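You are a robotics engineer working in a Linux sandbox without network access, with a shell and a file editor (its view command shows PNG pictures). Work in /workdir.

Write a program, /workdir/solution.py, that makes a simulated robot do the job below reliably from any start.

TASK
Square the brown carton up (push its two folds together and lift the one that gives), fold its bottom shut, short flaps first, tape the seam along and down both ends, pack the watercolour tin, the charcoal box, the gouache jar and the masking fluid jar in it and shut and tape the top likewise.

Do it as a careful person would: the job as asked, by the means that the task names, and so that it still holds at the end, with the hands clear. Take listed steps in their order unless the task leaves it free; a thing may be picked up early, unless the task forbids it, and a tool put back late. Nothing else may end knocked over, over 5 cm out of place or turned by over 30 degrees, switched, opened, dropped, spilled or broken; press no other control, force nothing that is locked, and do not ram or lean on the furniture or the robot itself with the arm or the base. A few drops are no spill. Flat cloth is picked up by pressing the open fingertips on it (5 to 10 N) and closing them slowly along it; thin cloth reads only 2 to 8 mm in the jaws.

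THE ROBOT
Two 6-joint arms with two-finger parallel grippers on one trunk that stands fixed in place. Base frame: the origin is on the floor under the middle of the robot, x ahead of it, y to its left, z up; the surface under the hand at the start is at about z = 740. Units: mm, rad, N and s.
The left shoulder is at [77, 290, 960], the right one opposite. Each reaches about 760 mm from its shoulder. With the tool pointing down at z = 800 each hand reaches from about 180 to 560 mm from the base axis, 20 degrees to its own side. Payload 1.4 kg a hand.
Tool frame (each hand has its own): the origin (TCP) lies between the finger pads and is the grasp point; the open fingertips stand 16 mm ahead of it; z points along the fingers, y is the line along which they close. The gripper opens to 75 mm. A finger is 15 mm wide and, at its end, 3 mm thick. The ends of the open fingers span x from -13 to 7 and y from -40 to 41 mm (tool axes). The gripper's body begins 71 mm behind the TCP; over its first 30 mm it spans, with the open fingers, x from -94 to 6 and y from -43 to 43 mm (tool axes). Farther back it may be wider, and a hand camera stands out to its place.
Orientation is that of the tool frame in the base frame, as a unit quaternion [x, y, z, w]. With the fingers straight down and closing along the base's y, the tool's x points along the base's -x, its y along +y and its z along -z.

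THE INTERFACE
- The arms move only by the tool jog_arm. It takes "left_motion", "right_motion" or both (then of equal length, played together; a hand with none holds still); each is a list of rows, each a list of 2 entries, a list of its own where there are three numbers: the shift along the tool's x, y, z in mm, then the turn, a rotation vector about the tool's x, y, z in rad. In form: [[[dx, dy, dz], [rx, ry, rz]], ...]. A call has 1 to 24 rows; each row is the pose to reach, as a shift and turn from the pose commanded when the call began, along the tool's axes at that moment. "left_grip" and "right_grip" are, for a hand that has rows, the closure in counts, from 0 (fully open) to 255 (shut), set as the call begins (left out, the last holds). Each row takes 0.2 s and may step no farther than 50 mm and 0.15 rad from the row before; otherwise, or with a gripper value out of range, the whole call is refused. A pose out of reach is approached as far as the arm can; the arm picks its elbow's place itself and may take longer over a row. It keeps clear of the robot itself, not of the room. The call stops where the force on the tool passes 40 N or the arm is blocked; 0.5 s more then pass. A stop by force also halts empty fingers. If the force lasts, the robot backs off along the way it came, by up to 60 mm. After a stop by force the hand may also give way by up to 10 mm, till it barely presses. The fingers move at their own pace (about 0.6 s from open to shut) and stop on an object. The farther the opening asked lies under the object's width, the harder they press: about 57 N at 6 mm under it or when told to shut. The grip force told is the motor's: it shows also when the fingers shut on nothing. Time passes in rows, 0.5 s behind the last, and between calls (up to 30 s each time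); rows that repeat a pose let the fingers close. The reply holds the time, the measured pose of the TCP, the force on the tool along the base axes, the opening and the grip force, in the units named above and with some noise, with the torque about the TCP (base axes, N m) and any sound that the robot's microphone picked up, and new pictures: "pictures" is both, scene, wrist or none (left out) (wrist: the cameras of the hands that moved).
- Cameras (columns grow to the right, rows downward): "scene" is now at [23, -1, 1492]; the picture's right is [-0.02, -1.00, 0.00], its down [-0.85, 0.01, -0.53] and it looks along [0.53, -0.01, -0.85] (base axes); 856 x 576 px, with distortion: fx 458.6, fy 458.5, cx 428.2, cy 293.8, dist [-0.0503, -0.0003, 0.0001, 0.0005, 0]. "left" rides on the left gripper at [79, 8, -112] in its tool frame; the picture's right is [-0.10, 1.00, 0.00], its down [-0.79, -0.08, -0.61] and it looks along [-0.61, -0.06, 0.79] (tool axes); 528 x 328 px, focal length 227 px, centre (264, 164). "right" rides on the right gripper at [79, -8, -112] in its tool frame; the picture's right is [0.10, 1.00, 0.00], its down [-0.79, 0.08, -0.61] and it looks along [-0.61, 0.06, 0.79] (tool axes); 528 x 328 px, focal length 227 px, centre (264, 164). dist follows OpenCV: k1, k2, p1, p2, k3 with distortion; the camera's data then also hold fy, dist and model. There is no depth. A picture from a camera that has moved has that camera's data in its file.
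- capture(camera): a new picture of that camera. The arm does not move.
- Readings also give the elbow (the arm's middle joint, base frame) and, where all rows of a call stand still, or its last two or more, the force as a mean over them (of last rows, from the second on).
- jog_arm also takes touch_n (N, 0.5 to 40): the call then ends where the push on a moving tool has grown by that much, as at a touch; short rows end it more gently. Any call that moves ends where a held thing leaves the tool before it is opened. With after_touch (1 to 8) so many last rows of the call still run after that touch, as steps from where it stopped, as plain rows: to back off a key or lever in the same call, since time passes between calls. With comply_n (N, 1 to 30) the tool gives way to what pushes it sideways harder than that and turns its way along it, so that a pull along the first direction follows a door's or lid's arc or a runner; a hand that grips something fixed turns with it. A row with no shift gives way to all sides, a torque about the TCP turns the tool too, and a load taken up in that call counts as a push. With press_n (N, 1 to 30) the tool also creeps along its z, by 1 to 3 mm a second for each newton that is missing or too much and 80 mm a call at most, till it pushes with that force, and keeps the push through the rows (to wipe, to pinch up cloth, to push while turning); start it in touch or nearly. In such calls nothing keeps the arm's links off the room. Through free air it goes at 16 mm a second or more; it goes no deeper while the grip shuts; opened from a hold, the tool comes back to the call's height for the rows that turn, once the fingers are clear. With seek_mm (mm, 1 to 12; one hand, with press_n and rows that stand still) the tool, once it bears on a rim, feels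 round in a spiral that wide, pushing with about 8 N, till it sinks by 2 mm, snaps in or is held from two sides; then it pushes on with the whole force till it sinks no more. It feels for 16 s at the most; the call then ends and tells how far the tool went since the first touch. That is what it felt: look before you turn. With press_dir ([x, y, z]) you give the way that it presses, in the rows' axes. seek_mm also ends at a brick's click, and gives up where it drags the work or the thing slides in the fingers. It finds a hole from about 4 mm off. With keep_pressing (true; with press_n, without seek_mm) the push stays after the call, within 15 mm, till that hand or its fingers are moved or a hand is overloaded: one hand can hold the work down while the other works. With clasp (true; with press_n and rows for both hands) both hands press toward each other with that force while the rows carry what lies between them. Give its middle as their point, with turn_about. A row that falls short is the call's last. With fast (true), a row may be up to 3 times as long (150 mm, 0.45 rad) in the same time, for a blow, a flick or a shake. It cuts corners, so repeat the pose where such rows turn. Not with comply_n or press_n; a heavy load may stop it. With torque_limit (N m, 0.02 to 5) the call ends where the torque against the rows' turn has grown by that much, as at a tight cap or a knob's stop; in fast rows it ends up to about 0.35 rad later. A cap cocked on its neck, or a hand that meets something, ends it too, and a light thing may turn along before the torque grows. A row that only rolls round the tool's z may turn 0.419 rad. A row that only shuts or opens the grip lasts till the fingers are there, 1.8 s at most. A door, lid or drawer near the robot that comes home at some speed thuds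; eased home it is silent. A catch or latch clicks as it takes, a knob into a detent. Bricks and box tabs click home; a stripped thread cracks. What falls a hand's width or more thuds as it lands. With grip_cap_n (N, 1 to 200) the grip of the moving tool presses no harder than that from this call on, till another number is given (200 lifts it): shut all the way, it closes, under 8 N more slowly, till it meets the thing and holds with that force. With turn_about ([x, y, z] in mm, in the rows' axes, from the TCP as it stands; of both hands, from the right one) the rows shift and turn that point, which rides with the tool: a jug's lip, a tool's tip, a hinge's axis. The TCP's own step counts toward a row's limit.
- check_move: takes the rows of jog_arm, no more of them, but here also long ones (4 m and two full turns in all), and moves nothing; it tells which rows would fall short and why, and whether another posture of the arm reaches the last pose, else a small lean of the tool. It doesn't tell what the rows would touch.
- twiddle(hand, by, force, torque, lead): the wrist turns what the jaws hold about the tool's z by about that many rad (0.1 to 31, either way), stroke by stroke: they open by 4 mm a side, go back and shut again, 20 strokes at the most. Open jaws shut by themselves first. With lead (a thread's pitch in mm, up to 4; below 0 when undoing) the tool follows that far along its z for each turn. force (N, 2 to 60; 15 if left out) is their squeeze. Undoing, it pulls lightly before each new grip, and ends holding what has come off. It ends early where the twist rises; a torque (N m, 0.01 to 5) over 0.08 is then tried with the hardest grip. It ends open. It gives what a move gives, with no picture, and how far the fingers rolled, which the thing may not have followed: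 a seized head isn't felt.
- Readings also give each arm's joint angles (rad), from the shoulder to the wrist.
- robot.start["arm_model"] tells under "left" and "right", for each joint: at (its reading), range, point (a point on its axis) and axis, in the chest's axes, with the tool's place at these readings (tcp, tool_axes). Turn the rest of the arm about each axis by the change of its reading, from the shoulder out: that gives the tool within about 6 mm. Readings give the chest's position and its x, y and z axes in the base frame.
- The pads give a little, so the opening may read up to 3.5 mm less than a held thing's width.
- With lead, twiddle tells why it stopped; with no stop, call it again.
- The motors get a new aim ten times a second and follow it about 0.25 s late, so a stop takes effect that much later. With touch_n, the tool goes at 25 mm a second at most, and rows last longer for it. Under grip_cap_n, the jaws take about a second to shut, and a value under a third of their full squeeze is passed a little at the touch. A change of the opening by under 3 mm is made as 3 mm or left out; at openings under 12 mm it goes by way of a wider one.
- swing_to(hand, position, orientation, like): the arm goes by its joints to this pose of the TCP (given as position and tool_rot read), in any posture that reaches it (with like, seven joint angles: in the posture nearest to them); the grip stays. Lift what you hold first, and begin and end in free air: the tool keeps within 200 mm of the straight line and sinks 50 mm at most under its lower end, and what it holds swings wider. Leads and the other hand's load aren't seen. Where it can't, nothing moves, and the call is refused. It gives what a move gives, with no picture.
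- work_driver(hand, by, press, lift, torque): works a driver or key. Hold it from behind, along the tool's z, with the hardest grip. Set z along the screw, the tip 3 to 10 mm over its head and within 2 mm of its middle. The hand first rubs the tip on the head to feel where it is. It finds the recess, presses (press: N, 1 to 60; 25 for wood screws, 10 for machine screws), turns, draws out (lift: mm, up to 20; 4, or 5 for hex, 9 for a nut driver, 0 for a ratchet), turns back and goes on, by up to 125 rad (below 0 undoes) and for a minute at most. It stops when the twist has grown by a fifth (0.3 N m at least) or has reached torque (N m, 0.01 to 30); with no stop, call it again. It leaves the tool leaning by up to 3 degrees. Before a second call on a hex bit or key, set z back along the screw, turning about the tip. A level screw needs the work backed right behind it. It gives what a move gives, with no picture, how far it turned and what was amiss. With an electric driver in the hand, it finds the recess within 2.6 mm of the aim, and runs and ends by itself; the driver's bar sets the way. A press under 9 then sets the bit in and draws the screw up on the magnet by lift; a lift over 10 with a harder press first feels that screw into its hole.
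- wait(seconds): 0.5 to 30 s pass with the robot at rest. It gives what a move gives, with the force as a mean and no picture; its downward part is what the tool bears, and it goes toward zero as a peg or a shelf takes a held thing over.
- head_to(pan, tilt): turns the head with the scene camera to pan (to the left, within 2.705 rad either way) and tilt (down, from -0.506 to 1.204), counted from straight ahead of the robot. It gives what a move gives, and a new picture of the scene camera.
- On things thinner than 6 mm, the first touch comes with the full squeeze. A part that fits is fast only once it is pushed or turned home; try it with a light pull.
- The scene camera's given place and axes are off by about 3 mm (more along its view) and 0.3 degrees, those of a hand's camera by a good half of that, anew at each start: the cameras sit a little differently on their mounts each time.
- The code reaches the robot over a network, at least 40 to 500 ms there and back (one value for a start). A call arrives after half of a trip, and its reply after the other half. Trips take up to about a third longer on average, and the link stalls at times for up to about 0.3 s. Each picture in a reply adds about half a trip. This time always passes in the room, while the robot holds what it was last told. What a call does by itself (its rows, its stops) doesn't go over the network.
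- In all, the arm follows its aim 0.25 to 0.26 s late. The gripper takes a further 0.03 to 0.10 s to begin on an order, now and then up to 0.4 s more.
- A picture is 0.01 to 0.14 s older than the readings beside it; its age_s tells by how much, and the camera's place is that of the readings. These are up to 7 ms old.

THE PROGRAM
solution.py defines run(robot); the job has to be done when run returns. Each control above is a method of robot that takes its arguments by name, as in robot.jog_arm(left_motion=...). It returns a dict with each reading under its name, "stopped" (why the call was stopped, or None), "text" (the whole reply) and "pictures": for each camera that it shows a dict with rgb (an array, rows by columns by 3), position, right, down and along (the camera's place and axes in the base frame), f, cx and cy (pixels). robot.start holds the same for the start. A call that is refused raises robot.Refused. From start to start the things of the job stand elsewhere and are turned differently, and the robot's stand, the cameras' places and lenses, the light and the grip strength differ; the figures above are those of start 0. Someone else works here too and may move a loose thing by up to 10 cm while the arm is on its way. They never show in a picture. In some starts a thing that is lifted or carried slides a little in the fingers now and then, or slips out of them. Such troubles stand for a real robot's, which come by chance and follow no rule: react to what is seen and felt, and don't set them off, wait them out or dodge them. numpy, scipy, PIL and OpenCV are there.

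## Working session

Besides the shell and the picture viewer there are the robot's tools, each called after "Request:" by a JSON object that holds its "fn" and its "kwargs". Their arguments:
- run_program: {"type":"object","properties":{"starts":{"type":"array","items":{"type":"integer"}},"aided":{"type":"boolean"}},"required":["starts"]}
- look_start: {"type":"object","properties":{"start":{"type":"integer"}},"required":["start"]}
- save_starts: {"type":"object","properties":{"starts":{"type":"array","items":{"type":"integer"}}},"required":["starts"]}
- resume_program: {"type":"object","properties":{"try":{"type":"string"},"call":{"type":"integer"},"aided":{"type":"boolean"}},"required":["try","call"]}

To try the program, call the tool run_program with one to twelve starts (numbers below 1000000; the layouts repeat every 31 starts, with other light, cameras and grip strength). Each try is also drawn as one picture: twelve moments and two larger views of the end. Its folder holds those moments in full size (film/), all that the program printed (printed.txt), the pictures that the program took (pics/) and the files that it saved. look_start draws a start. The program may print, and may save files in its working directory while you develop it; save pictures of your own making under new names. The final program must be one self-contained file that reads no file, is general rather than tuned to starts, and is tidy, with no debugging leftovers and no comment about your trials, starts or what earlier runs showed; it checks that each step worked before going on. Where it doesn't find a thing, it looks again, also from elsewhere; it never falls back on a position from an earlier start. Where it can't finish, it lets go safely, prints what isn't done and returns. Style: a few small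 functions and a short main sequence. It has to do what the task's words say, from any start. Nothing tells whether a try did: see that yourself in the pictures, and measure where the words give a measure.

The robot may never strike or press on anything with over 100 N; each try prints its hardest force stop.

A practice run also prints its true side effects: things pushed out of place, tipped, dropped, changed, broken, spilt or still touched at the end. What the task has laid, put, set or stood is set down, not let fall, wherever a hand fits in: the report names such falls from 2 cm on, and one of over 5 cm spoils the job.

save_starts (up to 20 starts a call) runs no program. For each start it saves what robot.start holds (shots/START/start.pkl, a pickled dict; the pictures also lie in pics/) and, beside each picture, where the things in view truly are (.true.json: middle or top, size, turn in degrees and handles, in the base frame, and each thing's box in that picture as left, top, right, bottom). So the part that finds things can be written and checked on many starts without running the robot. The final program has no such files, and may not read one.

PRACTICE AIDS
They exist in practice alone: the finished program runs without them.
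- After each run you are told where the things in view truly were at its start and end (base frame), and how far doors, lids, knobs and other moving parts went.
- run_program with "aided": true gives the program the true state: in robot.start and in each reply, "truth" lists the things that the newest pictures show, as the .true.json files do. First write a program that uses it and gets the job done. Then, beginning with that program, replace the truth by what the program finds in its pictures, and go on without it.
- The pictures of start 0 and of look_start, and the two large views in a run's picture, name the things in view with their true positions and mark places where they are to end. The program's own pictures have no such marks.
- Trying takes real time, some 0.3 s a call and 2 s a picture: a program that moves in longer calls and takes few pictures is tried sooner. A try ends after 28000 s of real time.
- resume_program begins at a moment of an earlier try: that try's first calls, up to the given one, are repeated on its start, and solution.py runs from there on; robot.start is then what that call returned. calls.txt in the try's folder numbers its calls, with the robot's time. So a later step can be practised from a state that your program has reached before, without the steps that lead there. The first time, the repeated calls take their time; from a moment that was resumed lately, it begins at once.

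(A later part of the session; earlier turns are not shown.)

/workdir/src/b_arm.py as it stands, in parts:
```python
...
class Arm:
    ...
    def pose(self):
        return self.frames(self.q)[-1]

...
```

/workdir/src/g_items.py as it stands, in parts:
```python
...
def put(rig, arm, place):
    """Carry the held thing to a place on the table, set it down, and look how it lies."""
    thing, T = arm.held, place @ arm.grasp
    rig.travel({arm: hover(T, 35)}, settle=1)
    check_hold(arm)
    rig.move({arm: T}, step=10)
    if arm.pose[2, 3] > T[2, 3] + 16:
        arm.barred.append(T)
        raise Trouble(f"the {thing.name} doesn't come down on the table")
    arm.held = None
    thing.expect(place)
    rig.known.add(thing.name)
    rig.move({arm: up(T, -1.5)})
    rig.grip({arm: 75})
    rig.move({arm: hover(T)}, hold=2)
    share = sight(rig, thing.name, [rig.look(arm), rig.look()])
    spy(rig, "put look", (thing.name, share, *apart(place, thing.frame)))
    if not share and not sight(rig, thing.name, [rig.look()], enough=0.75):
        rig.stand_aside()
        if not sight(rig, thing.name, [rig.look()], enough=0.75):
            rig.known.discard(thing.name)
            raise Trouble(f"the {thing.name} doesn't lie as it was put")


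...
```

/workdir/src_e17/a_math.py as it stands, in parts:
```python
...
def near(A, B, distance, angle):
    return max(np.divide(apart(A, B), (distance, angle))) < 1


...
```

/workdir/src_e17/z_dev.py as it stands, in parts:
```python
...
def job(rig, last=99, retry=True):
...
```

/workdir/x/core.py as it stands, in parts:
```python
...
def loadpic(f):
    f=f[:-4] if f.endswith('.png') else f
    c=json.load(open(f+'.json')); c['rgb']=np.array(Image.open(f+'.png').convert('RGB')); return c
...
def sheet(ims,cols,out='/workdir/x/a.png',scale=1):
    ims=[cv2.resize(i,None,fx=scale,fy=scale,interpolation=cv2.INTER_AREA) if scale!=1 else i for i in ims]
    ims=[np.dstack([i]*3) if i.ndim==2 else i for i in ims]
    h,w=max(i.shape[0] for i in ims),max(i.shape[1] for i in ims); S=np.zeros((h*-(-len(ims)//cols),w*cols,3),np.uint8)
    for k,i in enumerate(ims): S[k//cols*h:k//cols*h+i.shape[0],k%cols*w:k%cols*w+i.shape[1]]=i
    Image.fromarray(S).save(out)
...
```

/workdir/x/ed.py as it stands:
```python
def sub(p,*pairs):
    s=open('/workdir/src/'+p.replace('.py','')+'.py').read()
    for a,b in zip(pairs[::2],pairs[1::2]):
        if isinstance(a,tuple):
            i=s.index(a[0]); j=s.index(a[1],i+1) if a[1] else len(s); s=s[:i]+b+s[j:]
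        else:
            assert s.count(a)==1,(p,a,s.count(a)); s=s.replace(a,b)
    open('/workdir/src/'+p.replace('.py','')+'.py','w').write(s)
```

View /workdir/runs/091_start1016/film.png

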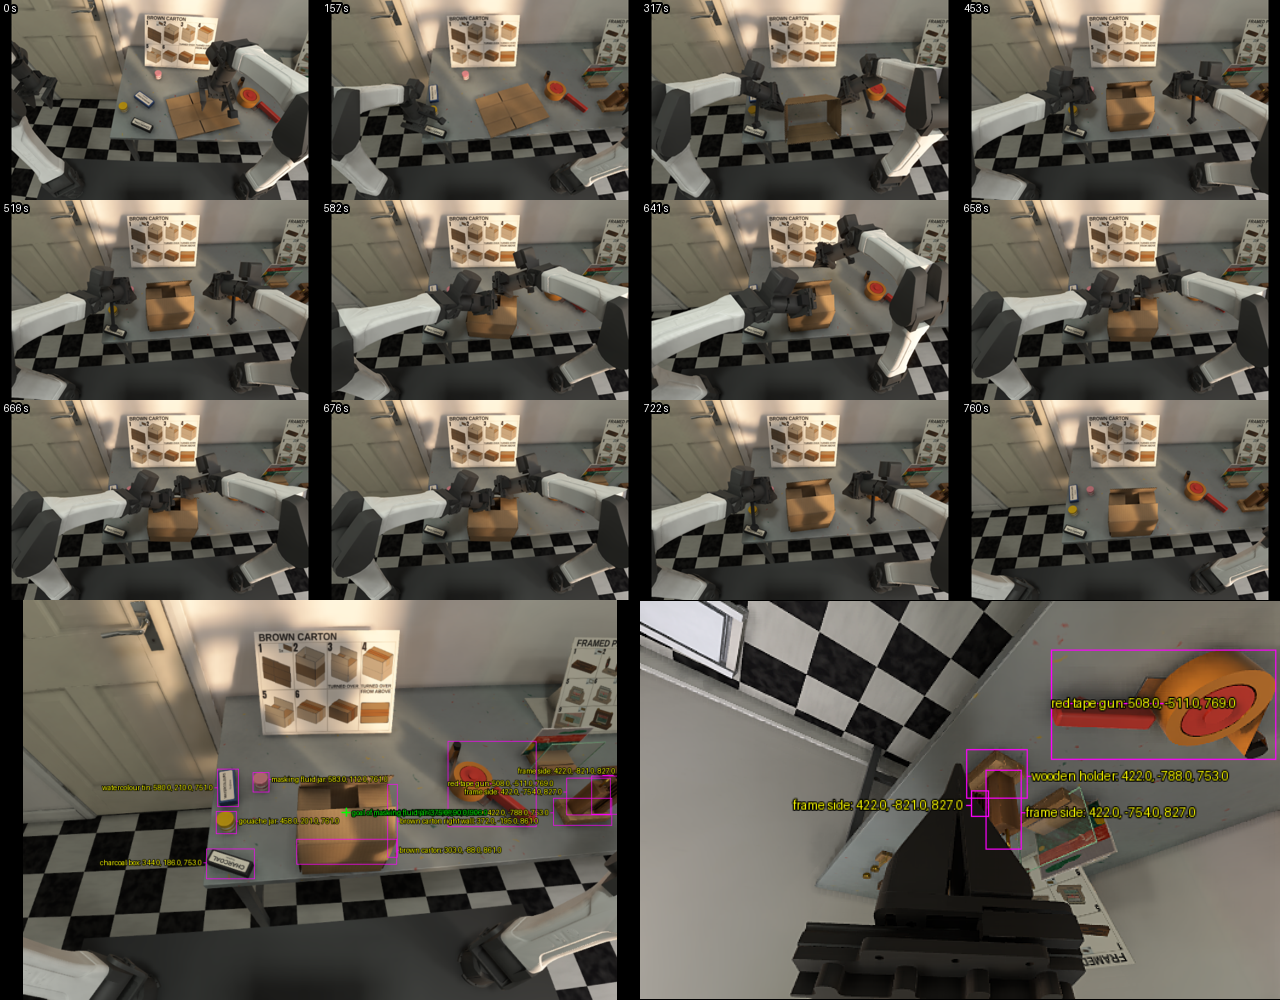

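```bash
cd /workdir; ls runs/091_start1016/pics | grep png | tr '\n' ' '; wc -l runs/091_start1016/calls.txt; cat x/t30.py; cat x/t63.py; cat x/all.py; cat mk.sh final.sh
```

```text
000_left.png 000_right.png 000_scene.png 002_scene.png 003_scene.png 006_left.png 007_right.png 009_left.png 011_right.png 013_left.png 014_right.png 019_left.png 020_right.png 023_left.png 024_right.png 026_left.png 028_right.png 029_scene.png 034_scene.png 035_scene.png 038_left.png 039_scene.png 042_left.png 043_scene.png 056_left.png 057_scene.png 058_scene.png 061_left.png 062_scene.png 065_left.png 066_scene.png 074_scene.png 077_left.png 078_scene.png 081_left.png 082_scene.png 095_left.png 096_scene.png 097_scene.png 099_left.png 100_scene.png 101_scene.png 104_scene.png 110_left.png 111_scene.png 122_left.png 123_scene.png 124_scene.png 126_scene.png 129_left.png 130_right.png 131_scene.png 139_scene.png 141_left.png 142_right.png 143_scene.png 169_scene.png 170_scene.png 171_scene.png 173_left.png 174_right.png 175_scene.png 176_scene.png 194_scene.png 195_scene.png 196_scene.png 198_left.png 199_right.png 200_scene.png 220_scene.png 221_scene.png 222_scene.png 225_left.png 226_right.png 227_scene.png 234_scene.png 236_scene.png 238_scene.png 240_scene.png 242_scene.png 250_scene.png 251_scene.png 253_left.png 254_right.png 255_scene.png 268_scene.png 270_left.png 271_right.png 272_scene.png 273_scene.png 281_scene.png 283_scene.png 291_scene.png 292_scene.png 294_left.png 295_right.png 296_scene.png 309_scene.png 311_left.png 312_right.png 313_scene.png 314_scene.png 322_scene.png 330_scene.png 331_scene.png 334_left.png 335_right.png 336_scene.png 337_scene.png 345_scene.png 347_scene.png 349_scene.png 357_scene.png 358_scene.png 360_left.png 361_right.png 362_scene.png 375_scene.png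 377_left.png 378_right.png 379_scene.png 380_scene.png 388_scene.png 390_scene.png 392_scene.png 394_scene.png 396_scene.png 398_scene.png 400_scene.png 402_scene.png 404_scene.png 406_scene.png 408_scene.png 410_scene.png 419_scene.png 420_scene.png 422_left.png 423_right.png 424_scene.png 437_scene.png 439_left.png 440_right.png 441_scene.png 442_scene.png 450_scene.png 431 runs/091_start1016/calls.txt
# t30.py RUN n... : pictures by call number
from core import *
P,log=pictures(rundir(sys.argv[1])); ims=[]
for k in map(int,sys.argv[2:]):
    n,c,f,last,r=next(p for p in P if p[0]>=k); im=loadpic(f)['rgb']; print(n,c)
    ims.append(im[60:460,220:856] if c=='scene' else im)
sheet(ims,3,scale=.85)
import core
from core import *
rig=fake(16); d='../runs/089_start1008/pics/'
core.spy=lambda r,t,v:print('   ',t,np.round(v,2).tolist())
rig.stand_aside=lambda:None
for k,s in (('watercolour tin',(627,1,230)),('charcoal box',(492,155,-10))): rig.things[k].state[:3]=s
rig.carton.state[:3]=412,-204,7
for n in ('095','104','113','122','130'):
    pic=loadpic(d+n+'_scene.png'); rig.look=lambda arm=None: mkview(rig,pic,camera_of(pic),None)
    print(n,judge(rig, *((angle, 0, 0, 0, 0, 0) for angle in (2, 85, 60, 40, 22))))
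def experiment(rig):
    job(rig, 99)
#!/bin/bash
# mk.sh exp.py [run tag]: dev build of solution.py
cd /workdir; cat src/[a-y]_*.py src/z_dev.py "$1" > solution.py
if [ -n "$2" ]; then python3 -c "
import pickle,base64,glob
d=(glob.glob('runs/$2')+glob.glob('runs/$2_*'))[0]; n,b=pickle.load(open(d+'/dev.pkl','rb'))['snaps']['$3']; print('resume',d[5:],n)
open('solution.py','a').write('STATE = %r\n'%((n,base64.b64encode(b).decode(),'$3'),))"; else echo "STATE = None" >> solution.py; fi
echo "run = lambda robot: dev_run(robot, experiment)" >> solution.py
python3 -c "import ast;ast.parse(open('solution.py').read())"
#!/bin/bash
# tidy build of solution.py
cd /workdir; cat src/head.txt src/[a-y]_*.py | grep -v -E '^\s*spy\(' | python3 -c "
import sys,re,ast
s=re.sub(r'\n{4,}','\n\n\n',sys.stdin.read()).rstrip()+'\n'; ast.parse(s); open('solution.py','w').write(s)"
grep -c spy solution.py; awk 'length>120' solution.py; wc -l solution.py
```

```bash
cd /workdir/x; cat > t64.py <<'E'
from core import *
d='../runs/'+sys.argv[1]+'/pics/'; ims=[]
x0,y0,x1,y1=map(int,sys.argv[2].split(','))
for k in sys.argv[3:]:
    im=loadpic(d+'%03d_scene.png'%int(k))['rgb'][y0:y1,x0:x1].copy()
    im=cv2.resize(im,None,fx=1.6,fy=1.6,interpolation=cv2.INTER_CUBIC)
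    cv2.putText(im,k,(5,20),0,0.7,(255,255,0),2); ims.append(im)
sheet(ims,4,scale=1)
E
rm -f a.png; python3 t64.py 091_start1016 350,200,590,420 220 227 234 236 238 240 242 250 388 394 402 410; sed -n 215,245p ../runs/091_start1016/calls.txt | cut -c1-160
```

```text
215 406.7 s jog_arm
216 407.1 s capture
217 409.3 s jog_arm
218 411.6 s jog_arm
219 412.7 s swing_to
220 415.1 s jog_arm
221 416.2 s swing_to
222 422.2 s jog_arm
223 425.9 s jog_arm
224 426.3 s capture
225 426.9 s capture
226 433.7 s jog_arm
227 434.1 s capture
228 434.7 s capture
229 435.3 s capture
230 437.3 s jog_arm
231 438.6 s jog_arm
232 440.1 s jog_arm
233 441.6 s jog_arm
234 443.1 s jog_arm
235 444.4 s jog_arm
236 445.7 s jog_arm
237 447.0 s jog_arm
238 448.3 s jog_arm
239 449.4 s jog_arm
240 451.1 s jog_arm
241 452.8 s jog_arm
242 453.2 s capture
243 458.7 s jog_arm
244 459.1 s capture
245 459.7 s capture
```

View /workdir/x/a.png

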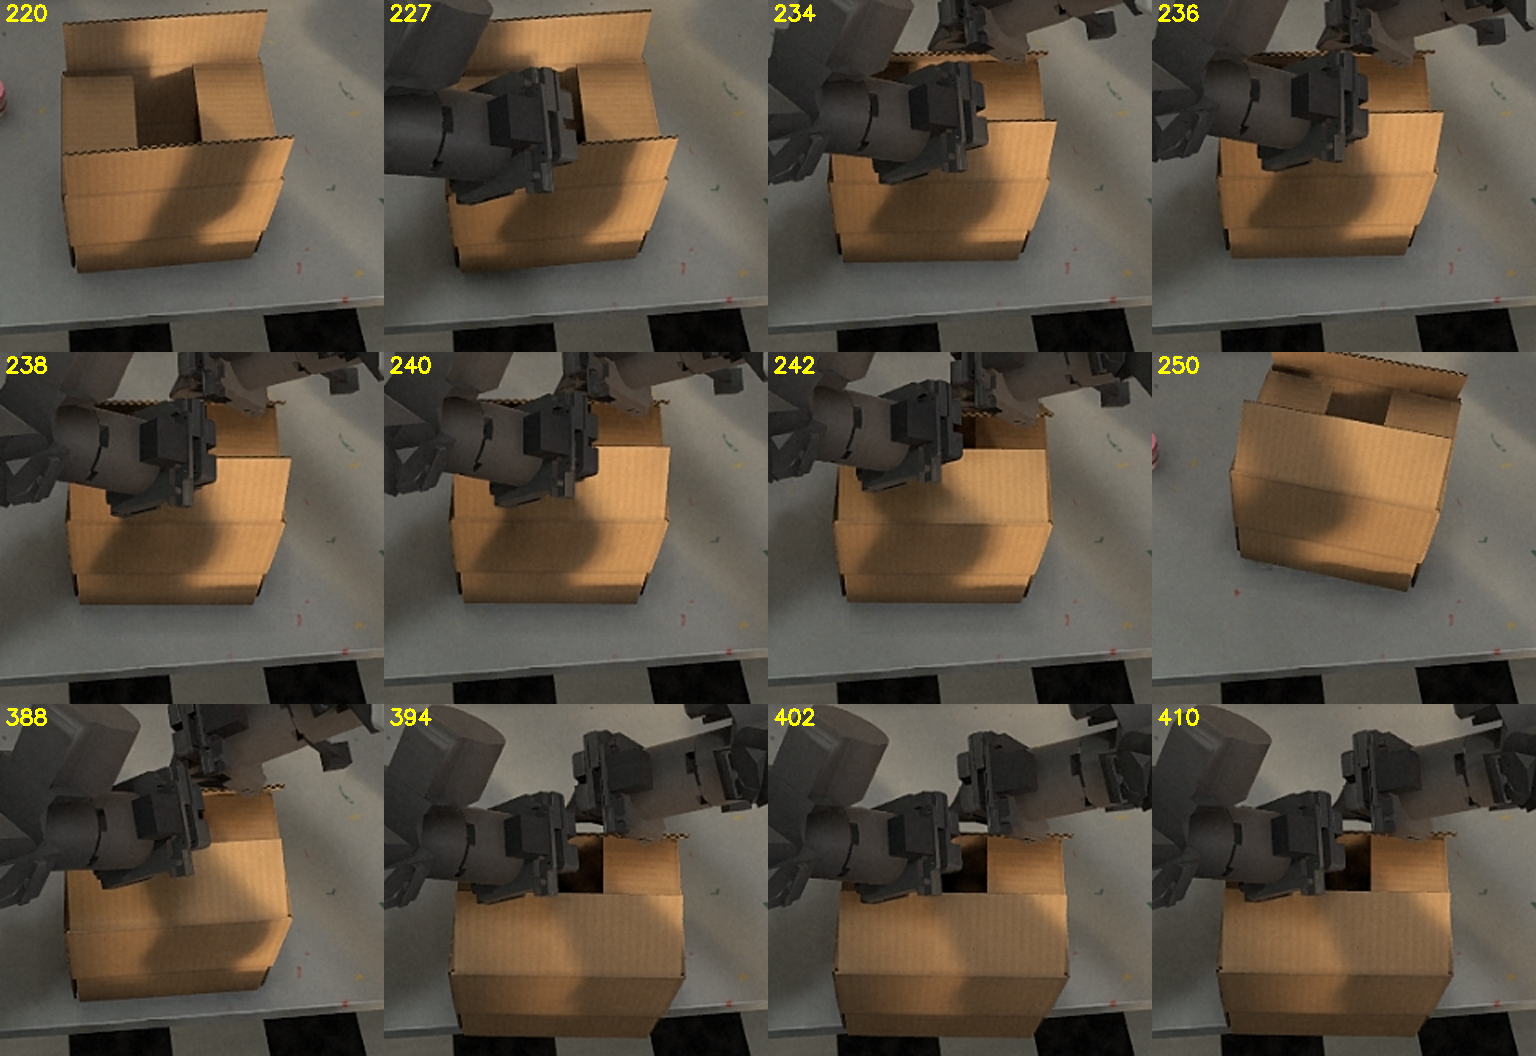

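```bash
cd /workdir; cat runs/091_start1018/printed.txt; ls runs/091_start1018/film; ls runs/091_start1018/pics | grep png | tail -22 | tr '\n' ' '; tail -75 runs/091_start1018/calls.txt | tr '\n' ';'
```

```text
Trouble: the carton has slipped from between the hands.
Trouble: the tape gun doesn't come down on the table.
Trouble: the tape gun doesn't come down on the table.
Trouble: the tape gun doesn't come down on the table.
Trouble: the tape gun doesn't come down on the table.
Trouble: the tape gun doesn't come down on the table.
Trouble: the tape gun doesn't come down on the table.
Not done: taping the top; putting the tape gun back
00_0s.png
01_388s.png
02_613s.png
03_717s.png
04_820s.png
05_886s.png
06_942s.png
07_964s.png
08_980s.png
09_1009s.png
10_1085s.png
11_1221s.png
647_right.png 648_scene.png 655_scene.png 657_scene.png 659_scene.png 661_scene.png 663_scene.png 665_scene.png 671_scene.png 672_scene.png 673_scene.png 675_left.png 676_right.png 677_scene.png 690_scene.png 693_right.png 694_scene.png 697_right.png 698_scene.png 703_left.png 704_scene.png 711_scene.png 707 1075.9 s jog_arm;708 1081.1 s jog_arm;709 1085.1 s jog_arm;710 1087.0 s jog_arm;711 1088.8 s jog_arm;712 1089.8 s jog_arm;713 1091.2 s jog_arm;714 1092.2 s jog_arm;715 1093.5 s jog_arm;716 1094.9 s jog_arm;717 1097.1 s jog_arm;718 1099.3 s jog_arm;719 1100.8 s jog_arm;720 1106.2 s jog_arm;721 1108.6 s jog_arm;722 1110.2 s jog_arm;723 1114.3 s jog_arm;724 1119.8 s jog_arm;725 1124.8 s jog_arm;726 1126.0 s jog_arm;727 1127.5 s jog_arm;728 1128.9 s jog_arm;729 1130.9 s jog_arm;730 1131.7 s swing_to;731 1134.9 s jog_arm;732 1135.6 s swing_to;733 1140.7 s jog_arm;734 1143.8 s jog_arm;735 1144.8 s jog_arm;736 1146.4 s jog_arm;737 1147.8 s jog_arm;738 1149.8 s jog_arm;739 1150.5 s swing_to;740 1153.7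 s jog_arm;741 1154.5 s swing_to;742 1155.7 s jog_arm;743 1158.8 s jog_arm;744 1159.8 s jog_arm;745 1161.3 s jog_arm;746 1162.7 s jog_arm;747 1164.7 s jog_arm;748 1165.6 s swing_to;749 1168.8 s jog_arm;750 1169.5 s swing_to;751 1170.7 s jog_arm;752 1173.9 s jog_arm;753 1174.9 s jog_arm;754 1176.5 s jog_arm;755 1177.9 s jog_arm;756 1179.9 s jog_arm;757 1180.7 s swing_to;758 1183.9 s jog_arm;759 1184.6 s swing_to;760 1185.8 s jog_arm;761 1188.9 s jog_arm;762 1189.9 s jog_arm;763 1191.5 s jog_arm;764 1192.8 s jog_arm;765 1194.8 s jog_arm;766 1195.6 s swing_to;767 1198.8 s jog_arm;768 1199.5 s swing_to;769 1200.7 s jog_arm;770 1203.9 s jog_arm;771 1204.9 s jog_arm;772 1206.5 s jog_arm;773 1207.8 s jog_arm;774 1209.8 s jog_arm;775 1210.6 s swing_to;776 1213.8 s jog_arm;777 1214.5 s swing_to;778 1215.7 s jog_arm;779 1218.8 s jog_arm;780 1219.8 s jog_arm;781 1221.4 s jog_arm;
```

View /workdir/runs/091_start1018/film.png

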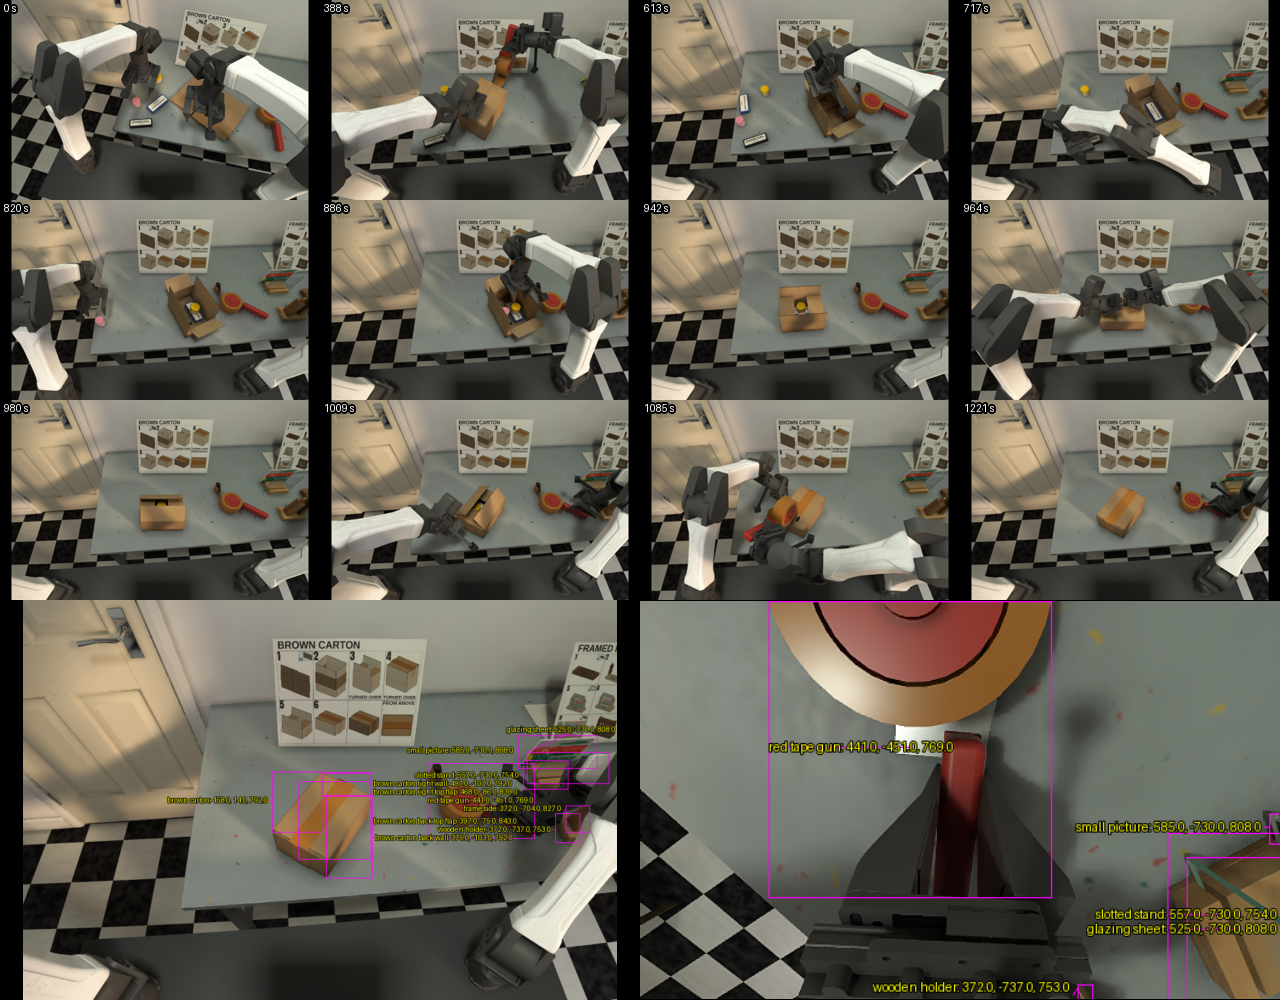

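```bash
cd /workdir; cat > x/four.py <<'E'
def experiment(rig):
    job(rig, 4)
E
cd x; cat > e21.py <<'E'
from ed import *
sub('g_items', """    if arm.pose[2, 3] > T[2, 3] + 16:
""", """    if arm.pose[2, 3] > T[2, 3] + 16 and not near(place, thing.frame, 30, 0.5):
""")
E
python3 e21.py; cd ..; ./mk.sh x/four.py; cat src/z_dev.py
```

```text
# ======================================================================= DEV LAYER (not in the final program)
import pickle, os, base64, time, traceback
np.set_printoptions(precision=1, suppress=True, linewidth=220)
TRUTH = {}
DEV = dict(n=0, log=[], snaps={}, pics=0, arms=[], text=[])
_print = print


def print(*a, end='\n'):
    DEV['text'].append(' '.join(map(str, a)))
    if globals().get('DRY'): _print(*a)



class Spy:
    def __init__(s, robot):
        s.robot, s.start = robot, robot.start
        s.Refused = getattr(robot, 'Refused', RuntimeError)
        s.note(robot.start)

    def note(s, r):
        DEV['last'] = r
        for t in r.get('truth', []):
            TRUTH[t['name'].replace('brown carton ', '')] = t

    def __getattr__(s, name):
        def call(**kw):
            r = getattr(s.robot, name)(**kw)
            DEV['n'] += 1
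            s.note(r)
            small = {k: v for k, v in kw.items() if 'motion' not in k}
            DEV['log'].append((DEV['n'], name, small, {k: v for k, v in r.items() if k not in ('pictures', 'text')}))
            if name == 'jog_arm' and 'rig' in DEV:
                DEV['arms'].append((DEV['n'], [(a.name, a.want, a.sense, a.bias, a.push, bool(a.held), a.goal, a.offset, a.base) for a in DEV['rig'].arms if a.name + '_motion' in kw]))
            return r
        return call


def snap(rig, tag):
    robot, rig.robot = rig.robot, None
    DEV['snaps'][tag] = (DEV['n'], None if globals().get('DRY') else Pick((rig, TRUTH)))
    rig.robot = robot
    print('SNAP', tag, DEV['n'], 't=%.0f' % next((l[3]['clock'] for l in DEV['log'][::-1] if 'clock' in l[3]), 0))


def show(rig, tag=''):
    o = f"{tag} #{DEV['n']}"
    I = lambda v: ','.join('%d' % round(x) for x in v)
    r = next((l[3] for l in DEV['log'][::-1] if 'clock' in l[3]), None)
    for a in rig.arms:
        T, G = a.pose, a.goal
        o += f" | {a.name[0]} p {I(T[:3,3])} off {I(T[:3,3]-G[:3,3])} deg {I(np.degrees(turn_of(T@inv(G))))} F {I(r[a.name+'_contact_force']) if r else ''} w {a.width:.0f}"
    print(o)


def dev_run(robot, main):
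    spy = Spy(robot)
    if STATE:
        DEV['n'], blob = STATE[0], base64.b64decode(STATE[1])
        rig, old = Unpick(blob)
        TRUTH.update({**old, **TRUTH})
        rig.robot = spy
    else:
        rig = Rig(spy)
    DEV['rig'] = rig
    try:
        main(rig)
    except Exception as e:
        print('ERR', repr(e), [f'{f.name}:{f.lineno}' for f in traceback.extract_tb(e.__traceback__)[1:]])
    finally:
        rig.look()
        pickle.dump({k: v for k, v in DEV.items() if k not in ('last', 'rig')}, open('dev.pkl', 'wb'))
        open('log.txt', 'w').write('\n'.join(DEV['text']) + '\n')
        _print(DEV['text'][-1][:200], 'cpu %.0f' % time.process_time())
        robot.head_to(pan=2.5, tilt=-0.5)


class _P(pickle.Pickler):
    def persistent_id(s, o):
        return o.__name__ if isinstance(o, type) and globals().get(o.__name__) is o and o.__module__ == Rig.__module__ else None


class _U(pickle.Unpickler):
    def persistent_load(s, name):
        return globals()[name]


def Pick(o):
    import io
    f = io.BytesIO(); _P(f).dump(o); return f.getvalue()


def Unpick(b):
    import io
    return _U(io.BytesIO(b)).load()




def true_states():
    T, o = TRUTH, {}
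    if 'inside' in T:
        t = T['inside']; m = np.array([*t['top'][:2], 0.]) + 45 * heading(t['yaw'] + 90, 0) + 70 * heading(t['yaw'], 0)
        o['carton'] = [m[0], m[1], wrap(t['yaw'] + 90)]
    for k, n, d in (('tape gun', 'red tape gun', 0),) + tuple((n, n, 90) for n in ITEMS):
        if n in T: o[k] = [*T[n]['centre'][:2], T[n]['yaw'] + d]
    return o


def errors(rig, tag='', names=None):
    t = true_states()
    print(tag, 'ERRS', ' '.join('%s %s' % (k[:4], ','.join('%.0f' % v for v in [*(rig.things[k].state[:2] - t[k][:2]), wrap(rig.things[k].state[2] - t[k][2], rig.things[k].period or 1e-3)])) for k in t if not names or k in names))


def flaps(tag=''):
    T = TRUTH
    print(tag, '#%d' % DEV['n'], ' '.join(''.join(w[0] if w != 'bottom' else '_' for w in k.split()) + ':%d' % t['now'] for k, t in sorted(T.items()) if 'now' in t and abs(t['now']) > 3 and k not in ('back wall', 'right wall')), T.get('inside', {}).get('top'), T.get('inside', {}).get('yaw'), 'tilt', T.get('brown carton', {}).get('tilt'))


def spy(rig, tag, value):
    if globals().get('DRY'): return
    if tag == 'judge': return print('   judge %.2f' % value[0], ','.join('%d' % round(v) for v in value[1:]))
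    if tag in ('last look', 'put look'): return print('  ', tag, '#%d' % DEV['n'], value[0], '%.2f %.0f %.2f' % value[1:])
    if tag in ('stance', 'packed'): return print('  ', tag, value)
    if tag == 'longs': return flaps(f'  longs {value} F ' + ' '.join('%.1f/%.0f' % (np.linalg.norm(a.push), apart(a.pose, a.goal)[0]) for a in rig.arms))
    if tag == 'moved': return print('  MOVED', value)
    if tag == 'tape': return print('  tape', ' '.join('%.2f' % v for v in value))
    if tag == 'roll':
        heard = DEV['last'].get('heard')
        return print('  roll #%d' % DEV['n'], ','.join('%d' % round(v) for v in value[:3]), '->', ','.join('%d' % round(v) for v in value[3:]), heard or '')
    if tag in SPY:
        rig.look(rig.right) if tag in ('gun', 'mouth', 'slot') else rig.look()
    if tag in SPY + ('square', 'true'): flaps(f'  {tag} {value}')
    show(rig, f'  {tag} {value}')
    if tag == 'parted': print('  heard', rig.heard)


SPY = 'gun', 'slot', 'shorts', 'parted'


def carton_error(rig):
    c, t = rig.carton, TRUTH.get('inside')
    print('  carton', c.state)
    flaps('  true')


def job(rig, last=99, retry=True):
    first = int(STATE[2]) if STATE else 0
    for i, (_, step, *arguments) in enumerate(STEPS):
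        if first <= i <= last:
            snap(rig, str(i))
            print('STEP', i, step.__name__, *[a for a in arguments if not callable(a)])
            attempt(rig, step, *arguments) if retry else step(rig, *arguments)
            carton_error(rig)
    snap(rig, str(last + 1))
    print('DONE')
```

Request:
{"fn": "run_program", "kwargs": {"starts": [1016], "aided": true}}

```text
start 1016: the program ran to its end; ended at 402 s after 216 calls; force stops 0; side effects: none; picture: runs/092_start1016/film.png
truly, at the start (base frame, mm): brown carton middle [436.0, -149.0, 742.0], turned -75.0 degrees; watercolour tin middle [519.0, 96.0, 751.0], turned -38.0 degrees; brown carton inside top [393.0, -161.0, 813.0], turned -75.0 degrees; charcoal box middle [362.0, 94.0, 753.0], turned -24.0 degrees; gouache jar middle [458.0, 201.0, 761.0], turned 18.0 degrees; masking fluid jar middle [695.0, 24.0, 761.0], turned -28.0 degrees; brown carton left bottom flap middle [349.0, -142.0, 748.0], turned to 0.0 degrees (shut 90.0, open 0.0); brown carton front bottom flap middle [353.0, -172.0, 742.0], turned to 0.0 degrees (shut 90.0, open 0.0); brown carton back bottom flap middle [389.0, -307.0, 751.0], turned to 0.0 degrees (shut 90.0, open 0.0); brown carton left wall middle [428.0, -120.0, 748.0], turned to 2.0 degrees (shut 90.0, open 0.0); brown carton back wall middle [472.0, -284.0, 751.0], turned to 178.0 degrees (shut 90.0, open 0.0); brown carton left top flap middle [508.0, -99.0, 748.0], turned to 0.0 degrees (shut 90.0, open 0.0); brown carton front top flap middle [519.0, -127.0, 742.0], turned to 0.0 degrees (shut 90.0, open 0.0); brown carton back top flap middle [556.0, -262.0, 751.0], turned to 0.0 degrees (shut 90.0, open 0.0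); red tape gun middle [508.0, -511.0, 769.0], turned 33.0 degrees
truly, at the end (base frame, mm): brown carton middle [348.0, -85.0, 861.0], turned -90.0 degrees; frame side middle [422.0, -754.0, 827.0], turned -90.0 degrees; frame side middle [422.0, -821.0, 827.0], turned 90.0 degrees; wooden holder middle [422.0, -788.0, 753.0], turned -90.0 degrees; red tape gun middle [508.0, -511.0, 769.0], turned 33.0 degrees
truly, parts that move: brown carton left bottom flap turns from 90 (shut) to 0 (open) degrees: 0 at the start, 0 to 165 on the way, 93.8 at the end; brown carton front bottom flap turns from 90 (shut) to 0 (open) degrees: 0 at the start, -1.4 to 90.4 on the way, 51.8 at the end; brown carton back bottom flap turns from 90 (shut) to 0 (open) degrees: 0 at the start, -1.2 to 90.3 on the way, 49.6 at the end; brown carton left wall turns from 90 (shut) to 0 (open) degrees: 2 at the start, 2 to 135 on the way, 87.2 at the end; brown carton back wall turns from 90 (shut) to 0 (open) degrees: 178 at the start, 45 to 178 on the way, 92.8 at the end; brown carton left top flap turns from 90 (shut) to 0 (open) degrees: 0 at the start, 0 to 1.3 on the way, 1.2 at the end; brown carton front top flap turns from 90 (shut) to 0 (open) degrees: 0 at the start, -1.4 to 4.7 on the way, 0.6 at the end; brown carton back top flap turns from 90 (shut) to 0 (open) degrees: 0 at the start, 0 to 2.2 on the way, 2.2 at the end
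DONE cpu 22
```

```bash
cd /workdir; grep -n -A40 "STEP 3" runs/092_start1016/log.txt | cut -c1-200; grep -E "^STEP|Trouble|MOVED" runs/092_start1016/log.txt
```

```text
64:STEP 3 fold_short_flaps
65-   judge 1.00 408,-80,3,85,0,0,0,0,1
66-   judge 0.80 408,-81,3,85,0,-25,0,0,1
67-   judge 0.84 408,-81,3,86,0,92,0,0,1
68-   judge 0.81 408,-80,3,85,-25,0,0,0,1
69-   judge 0.64 409,-81,3,85,-25,-25,0,0,1
70-   judge 0.68 409,-81,3,85,-25,92,0,0,1
71-   judge 0.86 408,-78,2,87,92,0,0,0,1
72-   judge 0.74 408,-77,3,89,92,-25,0,0,1
73-   judge 0.77 408,-77,3,89,92,92,0,0,1
74-  shorts 0 #174 l_f:165 lw:86 r_f:159 [421.0, -82.0, 906.0] -87.0 tilt 90
75-  shorts 0 #174 | l p 410,3,871 off -3,1,0 deg 0,1,0 F -1,-1,1 w 0 | r p 418,-165,869 off -3,-3,-3 deg -1,1,0 F -2,1,0 w 0
76-  shorts 1 #179 l_f:101 lw:87 r_f:102 [421.0, -82.0, 906.0] -87.0 tilt 90
77-  shorts 1 #179 | l p 414,-2,1008 off 0,-1,0 deg 0,0,0 F 1,0,-1 w 0 | r p 427,-160,1010 off 5,-1,1 deg 0,-1,0 F 0,0,0 w 0
78-   judge 0.99 421,-84,3,88,92,92,0,0,1
79-   judge 0.79 421,-85,3,88,92,-40,0,0,1
80-   judge 0.79 421,-84,3,88,-40,92,0,0,1
81-   judge 0.00 409,-81,3,85,-40,-40,0,0,1
82-  carton [421.1 -84.2   3.   87.7  92.   92.    0.    0.    1. ]
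83-  true #182 l_f:101 lw:87 r_f:102 [421.0, -82.0, 906.0] -87.0 tilt 90
84-SNAP 4 182 t=346
85-STEP 4 fold_long_flaps
86-   judge 0.99 421,-84,3,88,92,92,0,0,1
87-   judge 0.91 421,-84,3,88,92,92,0,40,1
88-   judge 0.69 421,-84,3,88,92,92,40,0,1
89-   judge 0.00 421,-84,3,88,92,92,40,40,1
90-  longs (0, 1, -1, np.float64(421.0), np.float64(-84.0), np.float64(3.0)) F 1.0/9 1.0/2 #192 b_f:3 f_f:3 l_f:93 lw:87 r_f:88 [416.0, -83.0, 906.0] -87.0 tilt 90
91-  longs (8, 9, 8, np.float64(421.0), np.float64(-84.0), np.float64(3.0)) F 4.0/6 4.0/2 #193 b_f:11 f_f:8 l_f:93 lw:87 r_f:88 [418.0, -82.0, 906.0] -88.0 tilt 90
92-  longs (18, 15, 21, np.float64(421.0), np.float64(-84.0), np.float64(3.0)) F 5.5/7 5.5/3 #194 b_f:21 f_f:12 l_f:93 lw:87 r_f:88 [420.0, -83.0, 906.0] -89.0 tilt 90
93-  longs (30, 22, 41, np.float64(421.0), np.float64(-84.0), np.float64(3.0)) F 6.5/11 6.5/10 #195 b_f:35 f_f:19 l_f:93 lw:87 r_f:88 [422.0, -83.0, 906.0] -89.0 tilt 90
94-  longs (38, 36, 41, np.float64(421.0), np.float64(-85.0), np.float64(1.0)) F 7.6/12 5.1/7 #197 b_f:37 f_f:34 l_f:93 lw:87 r_f:88 [422.0, -83.0, 906.0] -89.0 tilt 90
95-  longs (51, 59, 47, np.float64(421.0), np.float64(-85.0), np.float64(1.0)) F 7.7/12 4.7/8 #199 b_f:39 f_f:61 l_f:93 lw:87 r_f:88 [420.0, -83.0, 906.0] -89.0 tilt 90
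96-  longs (62, 72, 53, np.float64(421.0), np.float64(-86.0), np.float64(1.0)) F 6.5/12 5.2/11 #201 b_f:43 f_f:77 ftf:3 l_f:93 lw:87 r_f:88 [416.0, -84.0, 906.0] -89.0 tilt 90
97-  longs (68, 73, 66, np.float64(420.0), np.float64(-86.0), np.float64(0.0)) F 5.0/6 6.5/7 #203 b_f:57 f_f:78 ftf:4 l_f:93 lw:87 r_f:88 [415.0, -84.0, 906.0] -89.0 tilt 90
98-  longs (81, 85, 77, np.float64(420.0), np.float64(-87.0), np.float64(0.0)) F 4.3/8 6.6/6 #205 b_f:70 f_f:89 ftf:4 l_f:93 lw:87 r_f:89 [415.0, -84.0, 906.0] -89.0 tilt 90
99-  longs (92, 86, 96, np.float64(420.0), np.float64(-87.0), np.float64(0.0)) F 3.9/10 7.1/5 #207 b_f:90 f_f:90 l_f:93 lw:87 r_f:90 [419.0, -84.0, 906.0] -89.0 tilt 90
100-  longs (93, 89, 97, np.float64(420.0), np.float64(-87.0), np.float64(0.0)) F 8.0/8 8.0/5 #209 b_f:90 f_f:90 l_f:93 lw:87 r_f:90 [420.0, -84.0, 906.0] -89.0 tilt 90
101-   judge 0.99 417,-86,1,87,92,92,50,50,1
102-   judge 0.94 417,-87,1,87,92,92,50,0,1
103-   judge 0.74 420,-87,0,87,92,92,0,50,1
104-   judge 0.67 420,-87,0,88,92,92,0,0,1
STEP 0 get_ready
STEP 1 square_up
STEP 2 tip_over 1
STEP 3 fold_short_flaps
STEP 4 fold_long_flaps
```

```bash
cd /workdir/x; sed -i 's/fx=1.6,fy=1.6/fx=Z,fy=Z/; s/^x0,y0/Z=float(os.environ.get("Z",1.6))\nx0,y0/; s/^from core import \*/from core import *\nimport os/' t64.py; rm -f a.png; Z=3 python3 t64.py 091_start1016 440,170,570,310 227 234 238 242 281 283 388 394; sed -n 196,216p ../runs/091_start1016/calls.txt | tr '\n' ';'
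```

```text
196 377.0 s capture;197 383.6 s jog_arm;198 387.7 s jog_arm;199 388.1 s capture;200 388.8 s capture;201 389.4 s capture;202 391.3 s jog_arm;203 392.7 s jog_arm;204 394.2 s jog_arm;205 395.5 s jog_arm;206 397.0 s jog_arm;207 398.6 s jog_arm;208 399.0 s capture;209 400.7 s jog_arm;210 401.1 s capture;211 402.7 s jog_arm;212 403.1 s capture;213 404.6 s jog_arm;214 405.0 s capture;215 406.7 s jog_arm;216 407.1 s capture;
```

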